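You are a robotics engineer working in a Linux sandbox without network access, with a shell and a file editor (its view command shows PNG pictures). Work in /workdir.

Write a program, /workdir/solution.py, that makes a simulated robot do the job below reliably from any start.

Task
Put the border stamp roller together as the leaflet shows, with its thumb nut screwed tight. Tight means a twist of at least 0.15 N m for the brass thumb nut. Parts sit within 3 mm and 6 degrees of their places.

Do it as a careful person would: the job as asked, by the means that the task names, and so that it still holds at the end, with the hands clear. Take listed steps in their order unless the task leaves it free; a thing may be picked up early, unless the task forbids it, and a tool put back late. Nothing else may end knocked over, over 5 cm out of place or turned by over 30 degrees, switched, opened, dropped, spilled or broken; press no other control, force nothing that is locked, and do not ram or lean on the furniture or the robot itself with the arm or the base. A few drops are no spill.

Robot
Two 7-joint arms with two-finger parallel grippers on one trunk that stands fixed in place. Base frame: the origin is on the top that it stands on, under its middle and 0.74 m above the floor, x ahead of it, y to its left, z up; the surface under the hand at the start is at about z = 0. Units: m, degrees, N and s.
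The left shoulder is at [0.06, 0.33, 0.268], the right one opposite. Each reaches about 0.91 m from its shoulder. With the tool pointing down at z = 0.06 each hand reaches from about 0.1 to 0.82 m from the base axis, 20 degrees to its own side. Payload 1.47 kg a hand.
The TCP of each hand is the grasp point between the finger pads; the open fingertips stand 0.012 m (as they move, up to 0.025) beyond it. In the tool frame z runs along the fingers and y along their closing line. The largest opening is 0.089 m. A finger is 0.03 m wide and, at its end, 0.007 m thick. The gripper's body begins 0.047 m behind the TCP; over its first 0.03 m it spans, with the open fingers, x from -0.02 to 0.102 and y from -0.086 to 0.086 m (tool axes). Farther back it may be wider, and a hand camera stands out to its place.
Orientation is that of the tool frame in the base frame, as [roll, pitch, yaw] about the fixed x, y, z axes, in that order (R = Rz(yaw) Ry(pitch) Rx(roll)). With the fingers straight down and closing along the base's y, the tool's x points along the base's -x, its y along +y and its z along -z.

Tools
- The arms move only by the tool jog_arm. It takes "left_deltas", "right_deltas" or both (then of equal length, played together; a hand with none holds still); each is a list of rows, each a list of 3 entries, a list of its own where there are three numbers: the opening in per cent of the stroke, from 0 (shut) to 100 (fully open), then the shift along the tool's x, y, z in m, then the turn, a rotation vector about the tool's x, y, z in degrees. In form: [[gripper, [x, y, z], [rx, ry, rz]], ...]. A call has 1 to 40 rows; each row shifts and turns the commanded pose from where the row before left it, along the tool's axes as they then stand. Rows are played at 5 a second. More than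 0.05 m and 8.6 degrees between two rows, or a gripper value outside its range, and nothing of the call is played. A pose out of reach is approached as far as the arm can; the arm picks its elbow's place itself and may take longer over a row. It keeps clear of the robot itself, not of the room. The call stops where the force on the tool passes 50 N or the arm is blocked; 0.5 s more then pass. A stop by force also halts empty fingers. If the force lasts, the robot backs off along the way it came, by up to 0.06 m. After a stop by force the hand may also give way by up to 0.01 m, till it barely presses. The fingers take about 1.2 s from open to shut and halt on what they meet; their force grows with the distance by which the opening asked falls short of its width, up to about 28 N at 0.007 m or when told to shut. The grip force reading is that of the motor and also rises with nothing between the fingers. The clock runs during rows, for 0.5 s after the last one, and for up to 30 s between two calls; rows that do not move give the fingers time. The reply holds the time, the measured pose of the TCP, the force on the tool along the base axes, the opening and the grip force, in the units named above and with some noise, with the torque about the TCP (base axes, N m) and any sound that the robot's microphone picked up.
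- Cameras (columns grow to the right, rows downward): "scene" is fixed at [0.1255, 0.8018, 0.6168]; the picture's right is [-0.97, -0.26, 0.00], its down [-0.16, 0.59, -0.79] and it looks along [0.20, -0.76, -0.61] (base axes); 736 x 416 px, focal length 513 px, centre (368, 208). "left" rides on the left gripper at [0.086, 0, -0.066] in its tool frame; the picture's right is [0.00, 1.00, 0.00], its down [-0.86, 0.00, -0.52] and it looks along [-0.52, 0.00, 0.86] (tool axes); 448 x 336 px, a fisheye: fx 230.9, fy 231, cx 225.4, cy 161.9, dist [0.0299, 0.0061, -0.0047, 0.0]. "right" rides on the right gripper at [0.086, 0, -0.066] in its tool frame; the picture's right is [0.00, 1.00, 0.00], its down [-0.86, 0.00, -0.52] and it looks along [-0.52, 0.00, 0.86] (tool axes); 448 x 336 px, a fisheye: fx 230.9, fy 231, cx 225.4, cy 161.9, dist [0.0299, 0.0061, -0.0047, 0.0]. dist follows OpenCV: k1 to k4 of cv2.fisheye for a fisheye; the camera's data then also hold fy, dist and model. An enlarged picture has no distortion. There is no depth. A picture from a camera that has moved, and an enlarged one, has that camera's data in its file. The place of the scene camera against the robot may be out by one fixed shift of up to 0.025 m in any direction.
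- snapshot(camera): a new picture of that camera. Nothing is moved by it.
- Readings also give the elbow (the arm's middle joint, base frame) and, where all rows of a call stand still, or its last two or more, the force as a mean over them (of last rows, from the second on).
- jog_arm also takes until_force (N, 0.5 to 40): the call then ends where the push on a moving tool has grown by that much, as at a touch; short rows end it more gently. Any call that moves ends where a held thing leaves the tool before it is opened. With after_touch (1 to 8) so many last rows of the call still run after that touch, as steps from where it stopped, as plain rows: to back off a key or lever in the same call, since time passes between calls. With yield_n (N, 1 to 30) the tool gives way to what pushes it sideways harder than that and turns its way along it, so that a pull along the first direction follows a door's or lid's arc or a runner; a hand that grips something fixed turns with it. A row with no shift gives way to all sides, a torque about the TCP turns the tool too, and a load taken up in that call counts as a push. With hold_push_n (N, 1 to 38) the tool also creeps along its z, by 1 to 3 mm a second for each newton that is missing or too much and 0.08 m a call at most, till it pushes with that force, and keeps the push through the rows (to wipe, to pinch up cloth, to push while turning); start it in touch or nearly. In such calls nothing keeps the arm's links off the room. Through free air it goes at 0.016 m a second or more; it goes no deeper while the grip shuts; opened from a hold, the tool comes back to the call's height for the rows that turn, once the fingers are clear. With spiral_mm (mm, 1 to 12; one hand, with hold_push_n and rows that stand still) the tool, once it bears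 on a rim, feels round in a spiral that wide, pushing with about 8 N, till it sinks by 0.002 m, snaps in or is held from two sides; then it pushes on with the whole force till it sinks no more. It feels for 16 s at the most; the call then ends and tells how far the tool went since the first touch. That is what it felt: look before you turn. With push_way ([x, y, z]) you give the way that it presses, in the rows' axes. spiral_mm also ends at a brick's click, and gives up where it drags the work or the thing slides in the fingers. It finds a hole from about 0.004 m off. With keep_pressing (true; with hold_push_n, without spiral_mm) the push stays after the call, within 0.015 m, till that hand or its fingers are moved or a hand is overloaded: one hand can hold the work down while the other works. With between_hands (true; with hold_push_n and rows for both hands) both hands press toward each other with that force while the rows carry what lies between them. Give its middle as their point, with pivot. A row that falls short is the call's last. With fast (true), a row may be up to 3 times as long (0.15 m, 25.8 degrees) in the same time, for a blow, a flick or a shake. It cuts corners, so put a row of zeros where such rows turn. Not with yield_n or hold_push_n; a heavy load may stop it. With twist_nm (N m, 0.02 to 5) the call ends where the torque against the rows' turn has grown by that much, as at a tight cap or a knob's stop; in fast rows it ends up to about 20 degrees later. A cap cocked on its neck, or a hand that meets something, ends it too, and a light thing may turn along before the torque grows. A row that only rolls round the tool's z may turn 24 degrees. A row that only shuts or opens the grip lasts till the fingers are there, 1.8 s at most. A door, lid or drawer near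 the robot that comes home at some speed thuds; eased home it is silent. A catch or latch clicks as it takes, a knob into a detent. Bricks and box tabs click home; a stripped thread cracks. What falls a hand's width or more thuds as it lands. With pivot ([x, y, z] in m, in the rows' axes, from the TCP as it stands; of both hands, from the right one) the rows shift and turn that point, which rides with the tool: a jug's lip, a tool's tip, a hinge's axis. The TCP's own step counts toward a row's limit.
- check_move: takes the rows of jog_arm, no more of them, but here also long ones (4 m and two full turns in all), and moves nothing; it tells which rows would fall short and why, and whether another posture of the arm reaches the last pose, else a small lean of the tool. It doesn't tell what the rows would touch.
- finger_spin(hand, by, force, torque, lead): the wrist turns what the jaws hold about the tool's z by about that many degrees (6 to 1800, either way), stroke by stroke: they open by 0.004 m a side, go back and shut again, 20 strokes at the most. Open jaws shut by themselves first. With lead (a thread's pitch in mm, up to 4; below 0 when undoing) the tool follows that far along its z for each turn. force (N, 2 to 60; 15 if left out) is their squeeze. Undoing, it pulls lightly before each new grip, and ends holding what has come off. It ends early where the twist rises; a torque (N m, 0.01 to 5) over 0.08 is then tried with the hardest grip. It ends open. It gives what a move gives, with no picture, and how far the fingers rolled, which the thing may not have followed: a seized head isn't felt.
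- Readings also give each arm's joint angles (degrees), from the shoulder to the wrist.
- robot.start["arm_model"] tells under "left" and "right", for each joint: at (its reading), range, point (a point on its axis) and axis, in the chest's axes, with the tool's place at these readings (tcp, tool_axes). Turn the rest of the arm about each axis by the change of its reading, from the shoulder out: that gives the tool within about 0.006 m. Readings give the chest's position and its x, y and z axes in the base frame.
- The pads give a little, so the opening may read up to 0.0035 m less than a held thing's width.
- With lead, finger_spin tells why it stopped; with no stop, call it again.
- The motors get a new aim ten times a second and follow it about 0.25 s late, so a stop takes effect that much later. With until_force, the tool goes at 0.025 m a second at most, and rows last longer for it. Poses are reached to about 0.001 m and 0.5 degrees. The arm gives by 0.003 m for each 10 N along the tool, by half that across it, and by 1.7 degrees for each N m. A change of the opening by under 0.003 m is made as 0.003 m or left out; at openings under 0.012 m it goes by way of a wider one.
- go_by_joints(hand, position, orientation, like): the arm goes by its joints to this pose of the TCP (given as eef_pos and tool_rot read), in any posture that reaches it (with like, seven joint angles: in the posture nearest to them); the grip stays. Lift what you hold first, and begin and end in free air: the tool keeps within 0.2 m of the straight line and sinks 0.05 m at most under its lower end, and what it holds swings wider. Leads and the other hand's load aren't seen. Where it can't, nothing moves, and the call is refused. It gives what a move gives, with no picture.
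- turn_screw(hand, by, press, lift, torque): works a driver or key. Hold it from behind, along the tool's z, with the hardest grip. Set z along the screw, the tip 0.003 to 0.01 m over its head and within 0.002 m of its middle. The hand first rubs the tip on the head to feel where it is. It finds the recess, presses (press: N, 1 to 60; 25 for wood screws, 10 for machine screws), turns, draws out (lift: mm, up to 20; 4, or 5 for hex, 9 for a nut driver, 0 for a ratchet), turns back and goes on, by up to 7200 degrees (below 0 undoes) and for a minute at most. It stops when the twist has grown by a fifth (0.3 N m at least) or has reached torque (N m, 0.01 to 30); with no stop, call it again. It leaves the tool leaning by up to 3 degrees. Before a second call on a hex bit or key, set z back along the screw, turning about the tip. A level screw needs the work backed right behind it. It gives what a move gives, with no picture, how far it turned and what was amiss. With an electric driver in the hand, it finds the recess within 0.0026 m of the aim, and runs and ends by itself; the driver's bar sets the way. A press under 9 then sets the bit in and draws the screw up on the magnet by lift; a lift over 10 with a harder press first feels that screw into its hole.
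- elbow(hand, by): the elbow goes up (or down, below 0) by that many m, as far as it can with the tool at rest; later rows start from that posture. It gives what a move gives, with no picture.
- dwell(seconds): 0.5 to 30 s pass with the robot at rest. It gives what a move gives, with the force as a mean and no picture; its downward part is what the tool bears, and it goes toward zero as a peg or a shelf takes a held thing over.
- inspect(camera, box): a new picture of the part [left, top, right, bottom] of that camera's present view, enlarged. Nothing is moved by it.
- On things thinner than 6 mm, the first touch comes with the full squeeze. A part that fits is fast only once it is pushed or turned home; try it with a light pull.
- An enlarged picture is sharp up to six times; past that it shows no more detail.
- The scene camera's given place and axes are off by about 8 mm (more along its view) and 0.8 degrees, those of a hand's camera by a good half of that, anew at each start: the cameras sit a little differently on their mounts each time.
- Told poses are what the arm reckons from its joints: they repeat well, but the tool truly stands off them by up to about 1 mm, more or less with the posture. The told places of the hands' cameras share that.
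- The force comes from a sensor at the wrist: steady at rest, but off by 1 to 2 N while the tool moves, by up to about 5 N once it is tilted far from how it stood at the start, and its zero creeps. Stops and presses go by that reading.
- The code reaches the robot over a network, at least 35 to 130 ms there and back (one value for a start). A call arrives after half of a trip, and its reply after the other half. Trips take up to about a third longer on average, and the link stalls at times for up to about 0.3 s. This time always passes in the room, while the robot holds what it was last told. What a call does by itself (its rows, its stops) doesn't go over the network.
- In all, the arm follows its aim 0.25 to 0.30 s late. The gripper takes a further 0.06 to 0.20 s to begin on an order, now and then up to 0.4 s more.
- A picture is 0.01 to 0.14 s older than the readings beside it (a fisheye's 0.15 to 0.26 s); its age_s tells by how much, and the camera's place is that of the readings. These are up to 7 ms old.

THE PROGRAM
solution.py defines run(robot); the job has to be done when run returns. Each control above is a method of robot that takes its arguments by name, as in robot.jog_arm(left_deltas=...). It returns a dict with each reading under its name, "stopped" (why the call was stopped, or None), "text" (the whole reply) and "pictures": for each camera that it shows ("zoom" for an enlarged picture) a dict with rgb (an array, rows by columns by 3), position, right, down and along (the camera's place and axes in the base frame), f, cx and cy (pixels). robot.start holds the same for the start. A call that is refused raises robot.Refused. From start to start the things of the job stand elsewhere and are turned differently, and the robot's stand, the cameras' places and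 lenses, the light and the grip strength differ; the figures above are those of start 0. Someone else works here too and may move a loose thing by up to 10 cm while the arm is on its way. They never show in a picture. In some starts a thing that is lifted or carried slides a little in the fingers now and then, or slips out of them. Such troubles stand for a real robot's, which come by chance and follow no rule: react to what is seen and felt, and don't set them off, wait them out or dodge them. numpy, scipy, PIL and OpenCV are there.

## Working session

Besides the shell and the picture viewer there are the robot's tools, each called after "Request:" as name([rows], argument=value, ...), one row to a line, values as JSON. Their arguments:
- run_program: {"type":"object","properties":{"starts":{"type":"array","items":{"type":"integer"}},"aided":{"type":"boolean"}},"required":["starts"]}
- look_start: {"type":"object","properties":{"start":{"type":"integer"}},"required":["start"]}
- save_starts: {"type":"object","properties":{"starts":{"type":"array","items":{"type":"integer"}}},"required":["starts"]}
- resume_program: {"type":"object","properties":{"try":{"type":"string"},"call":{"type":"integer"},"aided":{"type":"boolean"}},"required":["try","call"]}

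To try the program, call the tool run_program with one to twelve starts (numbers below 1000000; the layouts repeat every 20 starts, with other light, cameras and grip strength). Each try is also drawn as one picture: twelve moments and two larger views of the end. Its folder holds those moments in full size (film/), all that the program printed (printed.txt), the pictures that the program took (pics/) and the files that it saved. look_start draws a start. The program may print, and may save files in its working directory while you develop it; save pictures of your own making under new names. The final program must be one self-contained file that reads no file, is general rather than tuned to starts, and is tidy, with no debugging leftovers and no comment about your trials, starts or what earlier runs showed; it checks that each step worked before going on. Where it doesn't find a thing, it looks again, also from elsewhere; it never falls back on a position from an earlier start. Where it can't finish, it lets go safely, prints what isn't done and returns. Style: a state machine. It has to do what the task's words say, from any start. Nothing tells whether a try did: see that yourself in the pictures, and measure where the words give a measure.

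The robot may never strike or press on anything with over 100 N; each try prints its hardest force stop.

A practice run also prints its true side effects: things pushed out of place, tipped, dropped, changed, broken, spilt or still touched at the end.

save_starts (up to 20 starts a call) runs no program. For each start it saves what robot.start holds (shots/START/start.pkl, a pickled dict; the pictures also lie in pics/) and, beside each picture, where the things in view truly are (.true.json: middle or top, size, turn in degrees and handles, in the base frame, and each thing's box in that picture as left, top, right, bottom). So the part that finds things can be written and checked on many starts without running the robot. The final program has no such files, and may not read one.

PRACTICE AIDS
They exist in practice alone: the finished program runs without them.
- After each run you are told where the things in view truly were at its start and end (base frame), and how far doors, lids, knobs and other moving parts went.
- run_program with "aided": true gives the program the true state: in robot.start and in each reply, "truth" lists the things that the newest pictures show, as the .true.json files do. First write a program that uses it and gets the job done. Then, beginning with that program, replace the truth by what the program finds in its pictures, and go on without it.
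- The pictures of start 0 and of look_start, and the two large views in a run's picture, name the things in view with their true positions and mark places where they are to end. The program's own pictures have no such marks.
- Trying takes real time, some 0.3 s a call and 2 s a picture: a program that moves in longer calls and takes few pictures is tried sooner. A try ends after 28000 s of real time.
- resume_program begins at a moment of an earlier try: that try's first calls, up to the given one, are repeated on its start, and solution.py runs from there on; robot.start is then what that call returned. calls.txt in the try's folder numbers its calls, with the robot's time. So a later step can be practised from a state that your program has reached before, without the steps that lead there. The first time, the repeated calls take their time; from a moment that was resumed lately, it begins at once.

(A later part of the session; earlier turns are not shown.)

```bash
cd /workdir/dev; cat src/f_job.py; cat mk.sh y_dbg.py ed.py
```

```text
# ---------------------------------------------------------------- the job

SCREW_NM = 0.22
TOUCH_N, EASE_N = 4.0, 3.0
LEANS = (0, 35, 55, 68)
MOST_VISITS, MOST_VAIN_SURVEYS = 30, 4
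LOOKOUTS = [hand_pose((0.27, 0.08, 0.36), 0), hand_pose((0.30, -0.10, 0.32), -15),
            hand_pose((0.36, 0.28, 0.33), 20), hand_pose((0.22, 0.12, 0.26), 0)]
RIGHT_RESTS = [[hand_pose((0.35, -0.3, 0.55), heading)] for heading in (-90, -60, -30)]


class State(Enum):
    PREPARE = auto()
    SURVEY = auto()
    SEARCH = auto()
    ARRANGE = auto()
    FETCH = auto()
    FIT = auto()
    CHECK = auto()
    HOLD = auto()
    SCREW = auto()
    LEAVE = auto()
    RECOVER = auto()
    SET_DOWN = auto()
    GIVE_UP = auto()
    END = auto()


def span_of(part, place, heading):
    """How wide the part is between fingers that stand along the heading."""
    return part.width if abs(wrap(heading - yaw_of(place), 180)) < 45 else part.length


def grip_on(part, place, heading, offset=0.0):
    """Where the hand stands to take a part that lies at the place, by an offset along the heading."""
    middle, upward = apply(place, UP * part.height / 2), flat((0, 0, 0), -heading)[:3, :3] @ place[:3, 2]
    span = span_of(part, place, heading)
    depth = part.height / 2 - part.tip + 0.2 * part.width * norm(upward[:2])
    if span < part.length:
        depth += offset * upward[0] / max(upward[2], 0.5)
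    lean = -15 if tilt_of(place) > 140 else 0
    return hand_pose(middle - UP * depth, heading, lean) @ pose((-offset, 0, -tip_reach(span)))


def tilt_left(part, held, lean):
    """By how much a held part misses the tilts from which it falls flat, at this lean of the hand."""
    return max(0.0, tilt_of(right_side_up(part, hand_pose((0, 0, 0), 0, lean) @ held)) - 35)


def body_room(hand, points):
    """The gap between the points and the hand behind its fingers."""
    along, across, beyond = apply(inverse(hand), points).T
    return np.max([-0.045 - along, np.abs(across) - 0.09, beyond + 0.04, -0.34 - beyond], 0).min()


def finger_room(span, grip, points):
    """The gap between the points and the fingers, when these stand just open at the grip."""
    along, across, beyond = apply(inverse(grip), points).T
    height = tip_reach(span) - beyond
    outside = span / 2 + 0.003 + np.interp(height, (0.010, 0.017), (0.008, 0.014))
    gaps = np.max([np.abs(along) - 0.016, np.abs(across) - outside, span / 2 - np.abs(across)], 0)
    return np.where(height > 0.002, gaps, 1.0).min()


def likeness(grip, other):
    """1 for the same grip, falling to 0 as the fingers stand elsewhere."""
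    miss = inverse(grip) @ other
    return np.exp(-(norm(miss[:2, 3]) / 0.005) ** 2 - (wrap(yaw_of(miss), 180) / 20) ** 2)


def at_height(frame, z):
    return shifted(frame, UP * (z - frame[2, 3]))


class Job:
    """The state machine: each state's method does its step, checks it and names the next state."""

    def __init__(self, robot):
        self.cell = Cell(robot)
        self.left, self.right = self.cell.left, self.cell.right
        self.bench = Bench(self.cell)
        self.held = None  # the pose of the next part in the left hand's frame, while it is carried
        self.span, self.failed_grips, self.fits_left = 0.0, [], 0
        self.spots, self.vain_surveys = [], 0
        self.tight, self.visits = False, Counter()

    @property
    def part(self):
        return PARTS[min(self.bench.fitted, len(PARTS) - 1)]

    def run(self):
        state = State.PREPARE
        while state is not State.END:
            self.visits[state] += 1
            if self.visits[state] > MOST_VISITS:
                state = State.GIVE_UP
            try:
                state = getattr(self, state.name.lower())()
            except Setback as setback:
                print(f"{state.name.capitalize()}: {setback}.")
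                state = State.RECOVER

    # ------------------------------------------------------------ steps that the states share

    def stand_off(self):
        """Brings the left camera straight over the roller; returns the hand's heading."""
        handle = self.bench.handle
        headings = [yaw_of(handle), yaw_of(handle) + 180]
        tops = [hand_pose((*(handle @ self.part.seat)[:2, 3], CRUISE_Z), heading) for heading in headings]
        options = [[top @ pose((-0.07, 0, 0)), top, at_height(top, self.part.seat[2, 3] + 0.025)] for top in tops]
        return headings[self.left.visit(options)]

    def measure_roller(self):
        fit = self.bench.sight_roller(self.bench.handle, 7)
        if fit.support < 0.45:
            self.bench.handle = None
            raise Setback("the roller is not where it was")
        self.bench.handle = fit.pose

    def measure_part(self, guess, doubt, tilt=0.3):
        fit = self.bench.sight_part(self.part, guess, doubt, tilt)
        if fit.support < 0.45:
            raise Setback(f"the {self.part.name} is not where it should be")
        return fit.pose

    def measure_held(self):
        arm = self.left
        if not arm.holds(self.part.width):
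            raise Setback(f"the {self.part.name} has left the fingers")
        self.held = inverse(arm.pose) @ self.measure_part(arm.pose @ self.held, (6, 2, 8), 10)

    def descend(self, arm, goal, force=TOUCH_N):
        """Lowers open fingers round a thing; they may touch what it lies on, but nothing before that."""
        if arm.approach(goal, 0.005, until_force=force) and arm.is_at(goal, 0.004):
            arm.move(shifted(arm.pose, 0.001 * UP))
        if not arm.is_at(goal, 0.005):
            raise Setback(f"something is in the way of the {arm.side} fingers")

    def grips(self, points):
        """The headings and offsets at which the next part can be taken, its span and the fingers' room."""
        part, place, ways = self.part, self.bench.loose[self.part.name], []
        for heading in yaw_of(place) + np.arange(0, 360, 90 if part is PLATE else 15):
            span = span_of(part, place, heading)
            for offset in 0.0035 * (np.arange(-8, 9) if span < part.length else np.arange(-3, 4)):
                ways.append((heading, offset, span, finger_room(span, grip_on(part, place, heading, offset), points)))
        return np.array(ways)

    def shut(self, arm, width, name):
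        arm.set_fingers(0)
        if not arm.holds(width):
            raise Setback(f"the {arm.side} hand has no proper hold of the {name}")

    def state_for_loose(self):
        if self.bench.is_near_seat(self.part):
            return State.CHECK
        hemmed_in = self.grips(self.bench.roller_points())[:, 3].max() < 0
        return State.ARRANGE if hemmed_in or self.bench.roller_is_badly_placed(but=self.part) else State.FETCH

    def state_for_held(self):
        return State.FIT if self.fits_left > 0 else State.SET_DOWN

    # ------------------------------------------------------------ the states

    def prepare(self):
        self.right.visit(RIGHT_RESTS)
        self.left.set_fingers(STROKE)
        self.left.visit([[LOOKOUTS[self.visits[State.RECOVER] % len(LOOKOUTS)]]])
        self.left.camera.calibrate()
        return State.SURVEY

    def survey(self):
        """Finds the roller and the next part, from one lookout after another."""
        bench, wanted, plans = self.bench, (), []
        bench.handle = None
        if self.held is None:
            bench.loose, wanted = {}, PARTS[bench.fitted:]
            self.left.set_fingers(STROKE)
        for lookout in LOOKOUTS:
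            self.left.visit([[lookout]])
            plans.append(Plan(self.left.camera.wide()))
            if lookout is LOOKOUTS[0]:
                bench.find_fixtures(plans[0])
            if bench.find_roller_and(wanted, plans[-1]):
                break
        else:
            print(f"The {'handle' if bench.handle is None else self.part.name} is not in plain sight.")
            self.vain_surveys += 1
            if self.vain_surveys > MOST_VAIN_SURVEYS:
                return State.GIVE_UP
            if bench.handle is None:
                return State.SURVEY
            self.spots, bench.vacant = bench.likely_spots(self.part, plans), []
            return State.SEARCH
        if self.held is not None:
            return self.state_for_held()
        if wanted:
            return self.state_for_loose()
        return State.ARRANGE if bench.roller_is_badly_placed(but=None) else State.HOLD

    def search(self):
        """Takes a close look from two sides at each spot where the next part may have come to rest."""
        arm, part, bench = self.left, self.part, self.bench
        arm.set_fingers(STROKE)
        for spot in filterfalse(bench.is_vacant, self.spots):
            bench.vacant.append(spot)
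            views = []
            for side in (0, 90):
                arm.visit([[hand_pose((*spot[:2, 3], 0.1), side + turn)] for turn in (-15, 15, 165, 195)])
                box = box_round(at_height(spot, 0), part.length / 2 + 0.014, part.width + 0.012)
                views.append(arm.camera.zoom(box).coarse(spot))
            fit = match_tumbled(views, part, spot)
            if fit.support > 0.5:
                bench.loose[part.name] = right_side_up(part, fit.pose)
                bench.vacant.pop()
                return self.state_for_loose()
        return State.SURVEY

    def arrange(self):
        """Carries the handle by its block to where both arms can work on it."""
        arm, bench, target = self.left, self.bench, self.bench.best_workplace()
        turning_place = bench.free_place(with_roller=False)

        def way(side, spin):
            turn = wrap(yaw_of(target) - yaw_of(bench.handle) - spin) + spin
            turning = [flat(turning_place, yaw_of(bench.handle) + turn * k / 6) @ pose((-HANDLE_MIDDLE, 0, 0))
                       for k in range(7)]
            hands = [place @ hand_pose((PIN_X, 0, 0.032), side) for place in (bench.handle, *turning, target)]
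            return [at_height(hands[0], CRUISE_Z), hands[0], *(at_height(hand, 0.064) for hand in hands), hands[-1]]

        choices = [(side, spin) for side in (0, 180) for spin in (-110, 110)]
        choice = choices[arm.visit([way(*choice) for choice in choices])]
        arm.set_fingers(BLOCK_WIDTH + 0.02)
        self.measure_roller()
        above, grip, *carry, down = way(*choice)
        arm.move(above)
        self.descend(arm, grip)
        self.shut(arm, BLOCK_WIDTH, "handle")
        for waypoint in carry:
            arm.move(waypoint, 0.012)
        arm.approach(shifted(down, -0.002 * UP), 0.003, until_force=TOUCH_N)
        arm.set_fingers(BLOCK_WIDTH + 0.02)
        arm.rise()
        return State.SURVEY

    def fetch(self):
        """Takes the next part with the fingers clear of its neighbours and, if it lies aslant, level on it."""
        arm, part, bench = self.left, self.part, self.bench
        place = bench.loose[part.name]
        ways = self.grips(np.vstack([bench.obstacles(but=part), bench.roller_points()]))
        grips = [grip_on(part, place, *way[:2]) for way in ways]
        costs = np.array([20 * np.clip(1 - room / 0.008, 0, None) ** 2 + 200 * abs(offset) + 8 * (span > part.width)
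                          + 40 * abs(grip[:3, 1] @ place[:3, 2])
                          + min(tilt_left(part, inverse(grip) @ place, lean) for lean in LEANS)
                          + 30 * sum(likeness(grip, failed) for failed in self.failed_grips)
                          for grip, (_, offset, span, room) in zip(grips, ways)])
        best = [np.where(ways[:, 0] == heading, costs, np.inf).argmin() for heading in np.unique(ways[:, 0])]
        choice = best[arm.visit([[at_height(grips[k], CRUISE_Z), grips[k]] for k in best], costs[best])]
        heading, offset, self.span, room = ways[choice]
        arm.set_fingers(self.span + 0.006 + np.clip(room, 0, 0.01) / (1 + len(self.failed_grips)) ** 2)
        fit = bench.sight_part(part, place, (8, 8, 6))
        if fit.support < 0.5:
            print(f"The {part.name} does not show where it was seen.")
            self.failed_grips.append(grips[choice])
            self.spots = [pose(apply(place, UP * part.height / 2))]
            return State.SEARCH
        miss, place = inverse(place) @ fit.pose, fit.pose
        if norm(miss[:3, 3]) > 0.008 or tilt_of(miss) > 8:
            bench.loose[part.name] = right_side_up(part, place)
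            return State.FETCH
        self.failed_grips.append(grips[choice])
        heading += wrap(yaw_of(place) - heading, 90) if part is PLATE else 0
        grip = grip_on(part, place, heading, offset)
        arm.move(at_height(grip, CRUISE_Z))
        self.descend(arm, grip)
        self.shut(arm, self.span, part.name)
        self.held = inverse(arm.pose) @ place @ pose(turn=UP * (heading - yaw_of(place)))
        self.fits_left = 2 if tilt_of(place) < 8 and self.span == part.width else 0
        self.failed_grips, self.vain_surveys, bench.vacant = [], 0, []
        bench.note_rest(part, place)
        arm.move(shifted(grip, 0.012 * UP), 0.004)
        arm.rise()
        return self.state_for_held()

    def fit(self):
        """Lowers the held part onto the axle or stud and lets go once it is down."""
        arm, part = self.left, self.part
        heading = self.stand_off()
        self.measure_roller()
        seat = self.bench.handle @ part.seat
        arm.move(hand_pose((*seat[:2, 3], CRUISE_Z), heading))
        self.fits_left -= 1
        self.measure_held()
        goal = self.seated_hand(seat)
        arm.move(shifted(goal, UP * (STUD_TOP + 0.003 - seat[2, 3])), 0.005)
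        arm.approach(shifted(goal, -0.001 * UP), 0.001, until_force=TOUCH_N)
        gaps = [np.inf, (arm.pose - goal)[2, 3]]
        while arm.holds(part.width) and 0.0025 < gaps[-1] < gaps[-2] - 0.001:
            self.ease_down(gaps[-1])
            gaps.append((arm.pose - goal)[2, 3])
        if arm.holds(part.width) and gaps[-1] > 0.0025:
            self.measure_held()
            if (arm.pose @ self.held - seat)[2, 3] > 0.003:
                raise Setback(f"the {part.name} does not go down")
        arm.set_fingers(part.width + 0.014)
        self.held = None
        arm.rise()
        return State.CHECK

    def seated_hand(self, seat):
        """Where the hand stands when the held part lies on its seat."""
        hand, part = self.left.pose, self.left.pose @ self.held
        turn = wrap(yaw_of(seat) - yaw_of(part), 180) if self.part is PLATE else 0
        if tilt_of(part) > 2:
            return flat(seat[:3, 3], yaw_of(part) + turn) @ inverse(self.held)
        upright = hand_pose((0, 0, 0), yaw_of(hand) + 180 + turn)
        return shifted(upright, seat[:3, 3] - apply(upright, self.held[:3, 3]))

    def ease_down(self, gap):
        """Twists a part that has caught to and fro about the axle under a light push."""
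        angle = 8 if self.part is not PLATE else 3 if gap > 0.011 else 1
        axle = apply(inverse(self.left.pose), (*self.bench.handle[:2, 3], self.part.seat[2, 3] + gap))
        self.left.jog([((0, 0, 0), (0, 0, sign * angle)) for sign in (1, -1, -1, 1) * 5], hold_push_n=EASE_N,
                      pivot=(axle if self.part is PLATE else self.held[:3, 3]).tolist())

    def check(self):
        """Looks whether the part that was let go lies on its seat."""
        bench, part = self.bench, self.part
        self.stand_off()
        place = self.measure_part(shifted(bench.handle @ part.seat, 0.006 * UP), (5, 5, 14), 2)
        bench.fitted += 1
        fit = bench.sight_roller(bench.handle, 5)
        miss = inverse(fit.pose @ part.seat) @ place
        if fit.support < 0.45 or norm(miss[:2, 3]) > 0.002 or miss[2, 3] > 0.0035 or tilt_of(miss) > 4:
            bench.fitted -= 1
            bench.loose[part.name] = place
            return State.FETCH
        bench.handle = fit.pose
        print(f"The {part.name} is on.")
        return State.HOLD if part is NUT else State.SURVEY

    def hold(self):
        """The right hand takes the end of the grip, leaning away from the left one over the nut."""
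        arm, handle, grip = self.right, self.bench.handle, hand_pose((0.15, 0, 0.028), 180, -20)
        self.left.set_fingers(NUT.width + 0.014)
        self.left.visit([[handle @ hand_pose(UP * z, side) for z in (CRUISE_Z + 0.01, 0.064)] for side in (0, 180)],
                        [0, 3])
        self.measure_roller()
        arm.set_fingers(GRIP_WIDTH + 0.024)
        arm.visit([[shifted(self.bench.handle @ grip, UP * z) for z in (0.06, 0)]])
        self.measure_roller()
        self.descend(arm, self.bench.handle @ grip, TOUCH_N + 2)
        self.shut(arm, GRIP_WIDTH, "grip")
        return State.SCREW

    def screw(self):
        """Spins the nut down the stud and proves the twist that it then bears."""
        arm = self.left
        grip = grip_on(NUT, self.measure_nut(), yaw_of(arm.pose) + 180)
        arm.move(at_height(grip, CRUISE_Z))
        self.descend(arm, grip)
        for _ in range(5):
            reply = self.cell.call("finger_spin", hand="left", by=900, lead=THREAD_PITCH_MM, torque=SCREW_NM)
            if reply["stopped"]:
                break
        self.shut(arm, NUT.width, NUT.name)
        stopped = arm.jog([((0, 0, 0), (0, 0, 1))] * 10, twist_nm=SCREW_NM) or ""
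        arm.set_fingers(NUT.width + 0.014)
        arm.rise(CRUISE_Z + 0.01)
        if "torque" not in stopped:
            raise Setback("the thumb nut does not bear the twist")
        if self.measure_nut()[2, 3] > NUT_HOME + 0.002:
            raise Setback("the thumb nut is not down on the plate")
        self.tight = True
        return State.LEAVE

    def measure_nut(self):
        self.measure_roller()
        return self.measure_part(at_height(self.bench.handle, 0.04), (1.5, 1.5, 6), 1)

    def leave(self):
        self.right.set_fingers(GRIP_WIDTH + 0.024)
        self.right.rise(0.15)
        self.left.rise(0.2)
        print("The roller is together and its thumb nut is tight.")
        return State.END

    def recover(self):
        """Frees both hands, save from a part that is still held, so that the job can be taken up again."""
        self.cell.call("dwell", seconds=1.0)
        if not self.left.holds(self.span):
            self.held = None
        if self.held is None:
            self.let_go(self.left)
        self.left.rise()
        if not any(self.right.is_at(rest) for rest, in RIGHT_RESTS):
            self.let_go(self.right)
            self.right.rise()
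            self.right.visit(RIGHT_RESTS)
        if self.tight:
            return State.LEAVE
        if self.held is not None and self.bench.handle is not None:
            return self.state_for_held()
        return State.SURVEY if self.left.camera.calibrated else State.PREPARE

    def set_down(self):
        """Lays the held part on the bare table, as upright as the hand can lean, to be taken anew."""
        part, bench = self.part, self.bench
        spot = bench.free_place(with_roller=True) + 0.02 * UP
        points = np.vstack([bench.obstacles(but=part), bench.roller_points()])
        ways = [(hand_pose(spot, heading, lean), lean) for heading in range(0, 360, 30) for lean in LEANS]
        ways = [(hand, lean) for hand, lean in ways if lean == 0 or body_room(hand, points) > -0.015]
        self.left.visit([[at_height(hand, CRUISE_Z), hand] for hand, _ in ways],
                        [3 * tilt_left(part, self.held, lean) + 0.05 * lean - min(0, body_room(hand, points) / MM)
                         for hand, lean in ways])
        self.let_go(self.left)
        self.held = None
        self.left.rise()
        return State.SURVEY

    def let_go(self, arm):
        """Opens the fingers, having lowered what they carry until it rests on something."""
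        if arm is self.left and arm.opening == 0 and arm.width > 0.016:
            arm.approach(at_height(arm.pose, 0.015), 0.002, until_force=TOUCH_N)
        arm.set_fingers(max(arm.opening, arm.width + 0.016 * (arm.opening == 0), 0.036))

    def give_up(self):
        steps = [self.set_down] if self.held is not None and self.bench.handle is not None else []
        for arm in (self.left, self.right):
            steps += [partial(self.let_go, arm), partial(arm.rise, 0.15)]
        for step in steps:
            try:
                step()
            except Setback as setback:
                print(f"Letting go: {setback}.")
        undone = [f"the {part.name} is not on" for part in PARTS[self.bench.fitted:]]
        print("Not done: " + ", ".join(undone + ["the thumb nut is not tight"]) + ".")
        return State.END


def run(robot):
    Job(robot).run()
#!/bin/bash
cd /workdir/dev && cat src/[a-f]_*.py "$@" > ../solution.py && python3 -m py_compile ../solution.py


import pickle
np.set_printoptions(precision=2,suppress=True,linewidth=220)
import builtins
def note(*a):
    with open('dbg.txt','a') as f: builtins.print(*a,file=f)
def print(*a): note(*a); builtins.print(*a) if not str(a[0]).startswith((' ','[','The ')) or 'together' in a[0] else None
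LOG=[]; J=None; TRUE={}
NAMES={'pink wheel':'pink stamp wheel','teal wheel':'teal stamp wheel','spacer':'black spacer','side plate':'steel side plate','thumb nut':'brass thumb nut'}
def off(F): return np.r_[F[:3,3]*1e3,turn_of(F)].round(1)
def where(F): return np.r_[F[:3,3]*1e3,yaw_of(F),min(tilt_of(F),180-tilt_of(F)) if F[2,2]<0 and J.left.is_at(F) or F[2,2]<0 and J.right.is_at(F) else tilt_of(F)].round(1)
def draw(view,outline,fit,text=''):
    im=view.lens['rgb'].copy()
    e=outline(apply(inverse(fit.pose),view.camera[:3,3])); p,n=view.trace(e,fit.pose[None]); m,ok=view.edge_offsets(p[0],n[0],e[:,6:],3)
    for q,mm,o in zip(p[0],m,ok):
        if abs(q).max()<5000: cv2.circle(im,tuple(q.round().astype(int)),1,(0,255,0) if o and abs(mm)<1 else (255,0,0),-1)
    cv2.putText(im,f'{text} {fit.support:.2f}',(4,16),0,.55,(0,0,255),2)
    return im
_match=match
def match(views,outline,guess,spread):
    f=_match(views,outline,guess,spread); name='tray' if outline is tray_outline else next((p.name for p in PARTS if p.outline is outline or p.solid is outline),'fingers' if outline is finger_outline else 'roller')
    if np.max(spread[3:5])==18 or spread[0]==24: return f
    LOG.append(dict(tag=name,pic=views[0].lens,camera=views[0].camera,pose=f.pose,support=f.support,guess=guess,spread=spread,fitted=J.bench.fitted,state=J.now,hand=J.left.pose,truth=dict(TRUE)))
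    ims=[draw(v,outline,f,f'{len(LOG)} {name}')[...,::-1] for v in views]; cv2.imwrite(f'v{len(LOG):03d}.jpg',np.hstack([cv2.resize(i,(448,448)) for i in ims]) if len(ims)>1 else ims[0])
    t=TRUE.get(NAMES.get(name)); extra=''
    if t: extra=f" true {np.array(t['centre'])*1e3-[0,0,next(p.height for p in PARTS if p.name==name)*500]} {t['yaw']} {t['tilt']}"
    print(f'    v{len(LOG)} {name} {f.support:.2f} at',where(f.pose),'d',off(inverse(guess)@f.pose)[[0,1,2,5]],extra)
    return f
_call=Cell.call
def call(self,control,**a):
    r=_call(self,control,**a)
    for t in r.get('truth',[]) or []: TRUE[t['name']]=t
    if control in('jog_arm','finger_spin') or r.get('stopped'):
        side=a.get('hand') or ('left' if 'left_deltas' in a else 'right'); arm=getattr(self,side); rows=a.get(side+'_deltas',[])
        opt={k:v for k,v in a.items() if 'deltas' not in k and k not in('hand','pivot','position','orientation','like')}
        if opt and len(rows)!=1 or r.get('stopped') or len(rows)==1 and rows[0][0]==0 and not np.any(rows[0][1]):
            print(f"      [{r['time_s']:.0f}] {side} {control} {len(rows)} {opt}",where(arm.pose),'F',arm.reading('contact_force'),'Tz',arm.reading('ft_torque')[2],'w',round(arm.width*1e3,1),(r.get('stopped') or '')[:70].replace('the force on the tool changed by as much as','FORCE'),r.get('fingers rolled',''))
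    for l in r['text'].split('\n'):
        if l.startswith(('sound','heard','micro')): print('      SOUND',l)
    return r
Cell.call=call
def _wrap(name):
    f=getattr(Job,name)
    def g(self):
        self.now=name; print(f"[{self.cell.readings['time_s']:.0f}] {name.upper()} fitted={self.bench.fitted}"); return f(self)
    setattr(Job,name,g)
for s in State:
    if s is not State.END: _wrap(s.name.lower())
_seated=Job.seated_hand
def seated(self,seat):
    print('    held',off(pose(turn=(0,180,0))@self.held@flat((0,0,0),-yaw_of(pose(turn=(0,180,0))@self.held)))); return _seated(self,seat)
Job.seated_hand=seated
_approach=Arm.approach
def approach(self,goal,step,**o):
    s=_approach(self,goal,step,**o)
    if J.now=='fit' and J.held is not None and step<=.005 and J.bench.handle is not None:
        e=inverse(J.bench.handle@J.part.seat)@self.pose@J.held; print('      rel seat',np.r_[e[:3,3]*1e3,wrap(yaw_of(e),180)],'aim err',(self.pose-goal)[:3,3]*1e3)
    return s
Arm.approach=approach
def run(robot):
    global J
    LOG.clear(); TRUE.clear(); J=Job(robot)
    try: J.run()
    finally: pickle.dump(LOG,open('log.pkl','wb'))
def sub(path, old, new, count=1):
    path=path if '.' in path else __import__('glob').glob(f'/workdir/dev/src/{path}_*.py')[0]
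    s=open(path).read(); assert old in s, (path, old); open(path,'w').write(s.replace(old,new,count))
def between(path, start, end, new):
    path=path if '.' in path else __import__('glob').glob(f'/workdir/dev/src/{path}_*.py')[0]
    s=open(path).read(); i=s.index(start); j=s.index(end,i) if end else len(s); open(path,'w').write(s[:i]+new+s[j:])
```

```bash
cd /workdir/runs/025_start76; ls | head -20; grep -n -v '^    v' dbg.txt | tail -70
```

```text
calls.txt
dbg.txt
film
film.png
log.pkl
pics
printed.txt
solution.py
v001.jpg
v002.jpg
v003.jpg
v004.jpg
v005.jpg
v006.jpg
v007.jpg
v008.jpg
v009.jpg
v010.jpg
v011.jpg
v012.jpg
140:[397] RECOVER fitted=2
141:[400] SURVEY fitted=2
151:The teal wheel is not in plain sight.
152:[437] SEARCH fitted=2
157:[448] FETCH fitted=2
159:      [459] left jog_arm 11 {'until_force': 4.0} [ 422.6  -47.4   35.3 -131.7    0. ] F [0.1 0.  0. ] Tz 0.0 w 65.5  
160:      [461] left jog_arm 1 {} [ 422.6  -47.5   35.5 -131.7    0. ] F [0.  0.1 0.1] Tz 0.0 w 52.5  
161:[464] SET_DOWN fitted=2
162:      [477] left jog_arm 37 {'until_force': 4.0} [360.7 130.1  25.4 -90.   55. ] F [0.3 0.5 0.3] Tz 0.01 w 52.5 stopped in row 35 (left hand): the force on the tool changed by as muc 
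163:[481] SURVEY fitted=2
171:[489] FETCH fitted=2
173:      [503] left jog_arm 13 {'until_force': 4.0} [ 360.5  128.6   25.5 -164.9    0. ] F [ 0.1  0.  -0.1] Tz 0.01 w 67.9  
174:      [505] left jog_arm 1 {} [ 360.5  128.6   25.8 -164.9    0. ] F [ 0.  -0.1  0.1] Tz 0.01 w 51.6  
175:[508] FIT fitted=2
178:    held [  0.1  -0.2 -25.5   0.   -0.3   0. ]
179:      rel seat [-0.21 -0.   28.94 -0.18] aim err [-0.14  0.16 -0.27]
180:      [526] left jog_arm 31 {'until_force': 4.0} [259.  109.8  47.9 -49.8   0.1] F [0.  0.  0.3] Tz 0.01 w 51.6 stopped in row 31 (left hand): the force on the tool changed by as muc 
181:      rel seat [ 0.21 -0.33 -0.36 -0.18] aim err [-0.14 -0.34  0.64]
182:[529] CHECK fitted=2
185:The teal wheel is on.
186:[531] SURVEY fitted=3
192:[539] FETCH fitted=3
195:      [553] left jog_arm 12 {'until_force': 4.0} [ 265.7 -162.7   31.   150.2   15.2] F [-0.3  0.  -0.2] Tz 0.03 w 88.7  
196:      [555] left jog_arm 1 {} [ 265.6 -162.7   31.3  150.1   15.2] F [-0.4  0.   0.1] Tz 0.03 w 78.0  
197:      [577] left jog_arm 40 {'until_force': 3} [ 199.6 -211.    36.1 -112.1   67.8] F [-0.2  0.2 -0.1] Tz 0.12 w 78.0 stopped in row 32 (left hand): the force on the tool changed by as muc 
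198:Fetch: TEST DROP side plate inner.
199:[584] RECOVER fitted=3
200:[586] SURVEY fitted=3
240:[619] FETCH fitted=3
242:The side plate does not show where it was seen.
243:[631] SEARCH fitted=3
248:[639] SURVEY fitted=3
289:The side plate is not in plain sight.
290:[675] SEARCH fitted=3
291:Search: the left arm has no clear posture for the place.
292:[680] RECOVER fitted=3
293:[682] SURVEY fitted=3
306:[686] FETCH fitted=3
308:The side plate does not show where it was seen.
309:[700] SEARCH fitted=3
314:[708] SURVEY fitted=3
355:The side plate is not in plain sight.
356:[744] SEARCH fitted=3
377:[816] FETCH fitted=3
378:Fetch: the left arm has no clear posture for the place.
379:[816] RECOVER fitted=3
380:[822] SURVEY fitted=3
421:The side plate is not in plain sight.
422:[850] SEARCH fitted=3
423:Search: the left arm has no clear posture for the place.
424:[855] RECOVER fitted=3
425:[857] SURVEY fitted=3
454:[877] FETCH fitted=3
457:[885] FETCH fitted=3
459:The side plate does not show where it was seen.
460:[892] SEARCH fitted=3
465:[900] SURVEY fitted=3
506:The side plate is not in plain sight.
507:[937] SEARCH fitted=3
520:[980] FETCH fitted=3
522:The side plate does not show where it was seen.
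523:[988] SEARCH fitted=3
528:[995] SURVEY fitted=3
566:[1031] FETCH fitted=3
568:The side plate does not show where it was seen.
569:[1043] SEARCH fitted=3
574:[1052] SURVEY fitted=3
615:The side plate is not in plain sight.
616:[1088] GIVE_UP fitted=3
617:Not done: the side plate is not on, the thumb nut is not on, the thumb nut is not tight.
```

```bash
cd /workdir/runs/025_start76; sed -n 200,245p dbg.txt; sed -n 356,380p dbg.txt; ls film
```

```text
[586] SURVEY fitted=3
    v117 tray 0.97 at [241.9 308.1  -0.   86.8   0. ] d [ 0.1  0.1 -0.  -0.2] 
    v118 tray 0.96 at [ 230.5 -141.2   -0.    60.3    0. ] d [-0.7 -1.  -0.   0.3] 
    v119 roller 0.89 at [259.6 110.    0.4 -49.4   0. ] d [-0.4  2.6 -0.1 -1.4] 
    v120 side plate 0.36 at [ 195.9 -233.3    8.2  158.2    0. ] d [ 0.4 -0.6  0.2  2.2]  true [ 195. -223.   25.] -22.0 90
    v121 side plate 0.46 at [ 195.3 -234.3    7.5  156.5    8.2] d [ 0.5  0.5 -0.5  0.3]  true [ 195. -223.   25.] -22.0 90
    v122 side plate 0.25 at [282.1  91.8   9.6 126.3   0. ] d [-12.1  -4.6   1.6   6.3]  true [ 195. -223.   25.] -22.0 90
    v123 side plate 0.22 at [273.7  92.3   7.5 116.4  27.9] d [-7.6  2.4 -0.5 -3.2]  true [ 195. -223.   25.] -22.0 90
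    v124 side plate 0.35 at [322.5 516.    6.2  90.    0. ] d [-4.6 -6.  -1.8 -6. ]  true [ 195. -223.   25.] -22.0 90
    v125 side plate 0.44 at [321.5 521.3  11.6  96.3  27.5] d [ 0.7 -5.6  3.6  3.6]  true [ 195. -223.   25.] -22.0 90
    v126 side plate 0.31 at [284.7  88.8   4.7 132.6   0. ] d [ 8.5 -1.5 -3.3 -5.4]  true [ 195. -223.   25.] -22.0 90
    v127 side plate 0.33 at [284.3  87.1   5.4 137.6  11.6] d [ 7.6  0.  -2.6 -0.3]  true [ 195. -223.   25.] -22.0 90
    v128 side plate 0.33 at [275.   89.2  32.8 -47.4   3.7] d [ 0.3 -0.1 -0.2  0.2]  true [ 195. -223.   25.] -22.0 90
    v129 thumb nut 0.98 at [ 182.7 -154.6    7.    -7.     0. ] d [-1.3 -2.6 -1.  -7. ]  true [ 182. -155.    6.] -120.0 0
    v130 side plate 0.22 at [291.  105.6   8.3 108.7   0. ] d [ 4.4 -4.6  0.3  0.7]  true [ 195. -223.   25.] -22.0 90
    v131 side plate 0.34 at [291.2 103.3   8.8 104.2  14.1] d [ 2.2 -4.1  0.8 -4.6]  true [ 195. -223.   25.] -22.0 90
    v132 side plate 0.20 at [266.1 107.    3.6  91.8   0. ] d [-5.  -0.1 -4.4  1.8]  true [ 195. -223.   25.] -22.0 90
    v133 side plate 0.30 at [274.  116.1   9.9  84.8  28.4] d [ 4.1 -8.   1.9 -8.5]  true [ 195. -223.   25.] -22.0 90
    v134 side plate 0.26 at [314.   58.5   7.7 128.2   0. ] d [ 0.4 -0.4 -0.3 -3.8]  true [ 195. -223.   25.] -22.0 90
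    v135 side plate 0.27 at [312.4  59.6   7.8 128.8  17.3] d [ 2.3  0.1 -0.2 -2. ]  true [ 195. -223.   25.] -22.0 90
    v136 side plate 0.27 at [273.7  88.   10.8 164.    0. ] d [10.6 -8.4  2.8  8. ]  true [ 195. -223.   25.] -22.0 90
    v137 side plate 0.31 at [273.2  85.3  10.4 160.2  24.1] d [10.  -5.8  2.4  1.5]  true [ 195. -223.   25.] -22.0 90
    v138 side plate 0.31 at [269.5  75.8  32.5 -21.9   1.4] d [-0.   0.1 -0.  -0. ]  true [ 195. -223.   25.] -22.0 90
    v139 side plate 0.18 at [278.   80.8  12.6 129.3   0. ] d [-3.5  4.3  4.6  9.3]  true [ 195. -223.   25.] -22.0 90
    v140 side plate 0.28 at [283.5  80.4   9.7 115.7   8.5] d [-6.6 -0.3  1.7 -4.6]  true [ 195. -223.   25.] -22.0 90
    v141 side plate 0.30 at [ 290.8  479.8    1.5 -180.     0. ] d [ 0.2 10.3 -6.5  6. ]  true [ 195. -223.   25.] -22.0 90
    v142 side plate 0.60 at [294.  486.8   6.1 176.8  21.9] d [-2.3  3.  -1.9  1.8]  true [ 195. -223.   25.] -22.0 90
    v143 side plate 0.23 at [267.1 109.   10.4 130.7   0. ] d [-7.3 -2.5  2.4 -7.3]  true [ 195. -223.   25.] -22.0 90
    v144 side plate 0.24 at [268.4 113.1   7.3 127.2  26.4] d [-5.5 -6.4 -0.7 -7.8]  true [ 195. -223.   25.] -22.0 90
    v145 side plate 0.16 at [325.3 516.5   2.6 101.4   0. ] d [-10.7  -2.2  -5.4  -6.6]  true [ 195. -223.   25.] -22.0 90
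    v146 side plate 0.42 at [321.8 530.   10.2  93.4  36.2] d [ 3.3 -3.   2.2 -8.2]  true [ 195. -223.   25.] -22.0 90
    v147 side plate 0.31 at [272.  119.9  33.1 112.4   0.9] d [ 0.  -0.  -0.   0.1]  true [ 195. -223.   25.] -22.0 90
    v148 side plate 0.47 at [ 199.1 -237.3   10.   158.2    0. ] d [ 1.1 -0.3  2.   2.2]  true [ 195. -223.   25.] -22.0 90
    v149 side plate 0.48 at [ 199.4 -238.1    9.4  158.9    0.9] d [0.5 0.3 1.4 2.9]  true [ 195. -223.   25.] -22.0 90
    v150 side plate 0.26 at [289.1  83.6   9.9 136.5   0. ] d [-7.6 -5.   1.9 -7.5]  true [ 195. -223.   25.] -22.0 90
    v151 side plate 0.29 at [287.6  83.6  12.2 135.8  12.1] d [-6.4 -4.1  4.2 -8. ]  true [ 195. -223.   25.] -22.0 90
    v152 side plate 0.26 at [254.5 512.3   7.7  92.4   0. ] d [ 3.9  3.9 -0.3  8.4]  true [ 195. -223.   25.] -22.0 90
    v153 side plate 0.45 at [253.  510.9   9.5  89.6  13.8] d [2.4 5.3 1.5 5.5]  true [ 195. -223.   25.] -22.0 90
    v154 side plate 0.37 at [288.7 513.    6.1   0.2   0. ] d [  0.9   0.9  -1.9 -11.8]  true [ 195. -223.   25.] -22.0 90
    v155 side plate 0.68 at [288.  506.2   1.2   9.2  40.6] d [-1.2 -5.7 -6.8  0. ]  true [ 195. -223.   25.] -22.0 90
[619] FETCH fitted=3
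    v156 side plate 0.16 at [296.2 497.1   8.6  11.2  40.2] d [  5.5 -13.1  -0.3   2.7]  true [ 195. -223.   25.] -22.0 90
The side plate does not show where it was seen.
[631] SEARCH fitted=3
    v157 side plate 0.35 at [288.9 496.7  12.3   0.2  17.1] d [-1.   0.  -0.1  0. ]  true [ 195. -223.   25.] -22.0 90
    v158 side plate 0.36 at [287.4 495.9  12.7 179.2  38.3] d [-0.6 -0.   0.6  0.2]  true [ 195. -223.   25.] -22.0 90
[744] SEARCH fitted=3
    v258 side plate 0.42 at [327.9 524.   12.   90.2  35.6] d [-0.1 -0.1 -0.  -0.1]  true [ 195. -223.   25.] -22.0 90
    v259 side plate 0.39 at [328.9 518.8  19.8  83.6  39.1] d [ 0.  -0.2  0.1 -0.3]  true [ 195. -223.   25.] -22.0 90
    v260 side plate 0.41 at [328.1 520.7  12.8  90.5  35.2] d [-0.1 -0.3 -0.2 -0.4]  true [ 195. -223.   25.] -22.0 90
    v261 side plate 0.39 at [328.1 517.   12.6  90.5  34.7] d [ 0.   0.  -0.  -0.1]  true [ 195. -223.   25.] -22.0 90
    v262 side plate 0.37 at [263.3  79.3   9.9 126.8  64.9] d [-0.1  0.1 -0.   0.3]  true [ 195. -223.   25.] -22.0 90
    v263 side plate 0.39 at [263.8  80.2  12.9 138.1  64.4] d [-0.1 -0.1 -0.   0.7]  true [ 195. -223.   25.] -22.0 90
    v264 side plate 0.33 at [259.4  85.5  16.8 131.6  63.9] d [ 0.   0.1  0.2 -0.1]  true [ 195. -223.   25.] -22.0 90
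    v265 side plate 0.41 at [259.3  82.5  12.8 133.9  64.6] d [ 0.2 -0.1  0.2  0. ]  true [ 195. -223.   25.] -22.0 90
    v266 side plate 0.39 at [325.2 528.2  21.   90.   84.2] d [ 0.1 -0.2 -0.1  0.2]  true [ 195. -223.   25.] -22.0 90
    v267 side plate 0.42 at [321.  523.1  -1.4  91.6  16.9] d [-0.2 -0.  -0.7 -0.6]  true [ 195. -223.   25.] -22.0 90
    v268 side plate 0.41 at [319.8 524.6  10.4  90.3  77. ] d [0.2 0.2 0.2 1.6]  true [ 195. -223.   25.] -22.0 90
    v269 side plate 0.37 at [328.4 517.9  18.9  83.2  40. ] d [ 0.7 -0.6  0.2  1.1]  true [ 195. -223.   25.] -22.0 90
    v270 side plate 0.39 at [325.  615.6  20.7  89.9  84. ] d [-0.1 -0.1 -0.  -0.1]  true [ 195. -223.   25.] -22.0 90
    v271 side plate 0.40 at [327.7 617.5  12.1  90.3  35.9] d [-0.4 -0.3 -0.2 -0.3]  true [ 195. -223.   25.] -22.0 90
    v272 side plate 0.42 at [327.5 620.2  12.1  90.2  36.9] d [ 0.  -0.2 -0.2 -0.3]  true [ 195. -223.   25.] -22.0 90
    v273 side plate 0.41 at [327.7 610.7  12.3  90.2  36.3] d [ 0.2 -0.2  0.  -0.3]  true [ 195. -223.   25.] -22.0 90
    v274 side plate 0.57 at [470.   77.1  10.8  89.2  75. ] d [-0.  -0.   0.7  0. ]  true [ 195. -223.   25.] -22.0 90
    v275 side plate 0.49 at [468.5  75.3  14.2  91.9  79.5] d [-0.3 -0.  -0.  -0.2]  true [ 195. -223.   25.] -22.0 90
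    v276 side plate 0.50 at [473.7  75.7  10.3 101.   59.6] d [0.2 0.2 2.  0.2]  true [ 195. -223.   25.] -22.0 90
    v277 side plate 0.43 at [468.3  74.7  15.1  87.7  79.4] d [ 0.   0.   0.  -0.5]  true [ 195. -223.   25.] -22.0 90
[816] FETCH fitted=3
Fetch: the left arm has no clear posture for the place.
[816] RECOVER fitted=3
[822] SURVEY fitted=3
00_0s.png
01_32s.png
02_81s.png
03_125s.png
04_174s.png
05_246s.png
06_380s.png
07_526s.png
08_651s.png
09_765s.png
10_944s.png
11_1092s.png
```

View /workdir/runs/025_start76/film.png

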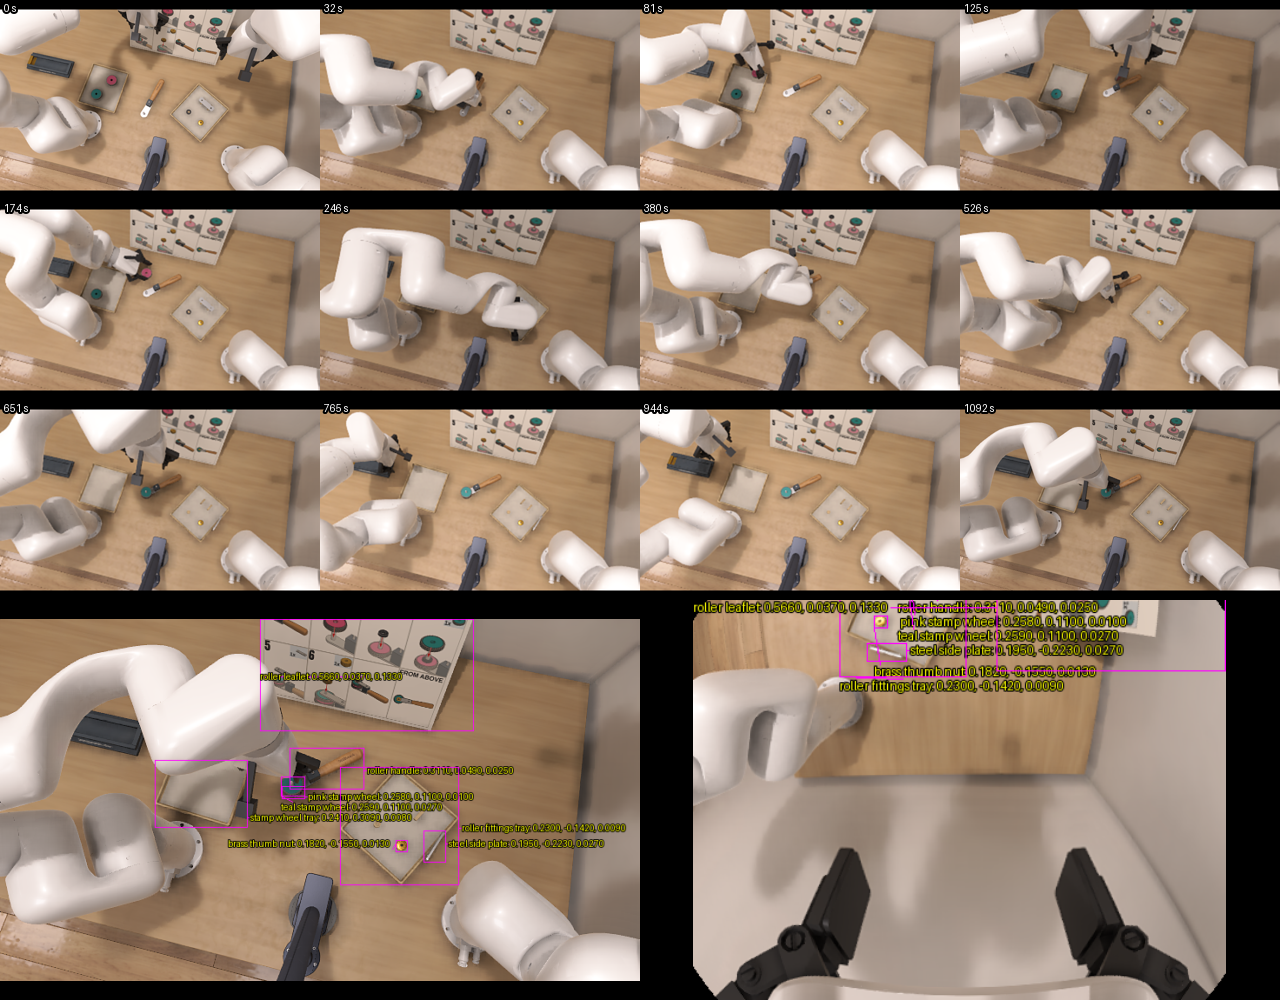

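```bash
cd /workdir/dev; grep -h -A8 'SEARCH' ../runs/02[45]_start*/dbg.txt | grep -E '^    v' | awk '{n=$2; s=$3; if ($3=="wheel"||$3=="plate"||$3=="nut"){n=$2" "$3; s=$4}; print n, s}' | sort | uniq -c | awk '{printf "%s | ", $0} END {print ""}' | sed 's/  */ /g' | fold -w 200; ./mk.sh y_dbg.py; cat drops.py
```

```text
 1 pink wheel 0.61 | 1 pink wheel 0.62 | 2 pink wheel 0.63 | 1 pink wheel 0.64 | 2 pink wheel 0.72 | 8 pink wheel 0.73 | 11 pink wheel 0.74 | 1 roller 0.76 | 1 roller 0.78 | 2 roller 0.83 | 1 roller 0
.84 | 1 roller 0.85 | 2 roller 0.87 | 1 roller 0.88 | 1 roller 0.89 | 1 side plate 0.12 | 1 side plate 0.13 | 1 side plate 0.15 | 1 side plate 0.17 | 1 side plate 0.21 | 1 side plate 0.24 | 1 side pla
te 0.25 | 3 side plate 0.26 | 1 side plate 0.29 | 4 side plate 0.30 | 3 side plate 0.31 | 2 side plate 0.32 | 3 side plate 0.33 | 6 side plate 0.35 | 3 side plate 0.36 | 4 side plate 0.37 | 6 side pla
te 0.38 | 5 side plate 0.39 | 3 side plate 0.40 | 3 side plate 0.41 | 6 side plate 0.42 | 1 side plate 0.45 | 1 side plate 0.49 | 1 side plate 0.60 | 2 side plate 0.62 | 2 side plate 0.63 | 1 side pla
te 0.65 | 2 side plate 0.66 | 1 side plate 0.67 | 1 side plate 0.68 | 1 side plate 0.69 | 1 side plate 0.71 | 1 side plate 0.75 | 1 side plate 0.76 | 1 side plate 0.78 | 1 side plate 0.80 | 1 side pla
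te 0.83 | 1 side plate 0.91 | 1 side plate 0.96 | 1 spacer 0.56 | 1 spacer 0.59 | 2 spacer 0.61 | 1 spacer 0.79 | 1 teal wheel 0.20 | 2 teal wheel 0.24 | 1 teal wheel 0.28 | 1 teal wheel 0.60 | 3 teal
 wheel 0.61 | 3 teal wheel 0.62 | 2 teal wheel 0.63 | 4 teal wheel 0.64 | 1 teal wheel 0.68 | 1 thumb nut 0.47 | 2 thumb nut 0.49 | 3 thumb nut 0.51 | 1 thumb nut 0.56 | 2 thumb nut 0.57 | 1 thumb nut
 0.60 | 2 thumb nut 0.62 | 1 thumb nut 0.63 | 2 thumb nut 0.72 | 2 thumb nut 0.73 | 1 thumb nut 0.75 | 1 thumb nut 0.77 | 1 thumb nut 0.85 | 1 tray 0.91 | 2 tray 0.95 | 5 tray 0.96 | 8 tray 0.97 | 4 t
ray 0.98 | 
import sys,glob,re
for d in sorted(glob.glob(f'/workdir/runs/{sys.argv[1]}_start*')):
    L=open(d+'/dbg.txt').read().split('\n'); print('==',d.split('/')[-1])
    idx=[i for i,l in enumerate(L) if 'TEST DROP' in l or 'left the tool' in l and not l.startswith(' ')]
    for a,b in zip(idx,idx[1:]+[len(L)]):
        seg=L[a:b]; name=re.search(r'DROP (pink wheel|teal wheel|spacer|side plate|thumb nut)',L[a])
        name=name.group(1) if name else None
        tr=next((re.search(r'true (.*)',l).group(1) for l in seg if name and f' {name} ' in l and ' true' in l),'')
        st=[]
        for l in seg[1:]:
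            m=re.match(r'\[\d+\] (\w+)',l)
            if m and m.group(1)!='RECOVER': st.append(m.group(1)[:3].lower())
            elif l and l[0] not in ' [': st.append('<'+('on' if l.endswith('is on.') else l.split(': ')[-1][-22:])+'>')
        st=' '.join(st); st=st[:st.index('<on>')+4] if '<on>' in st else st
        print(' ',L[a].split('DROP ')[-1][:32].ljust(26),tr.ljust(32),st[:170])
```

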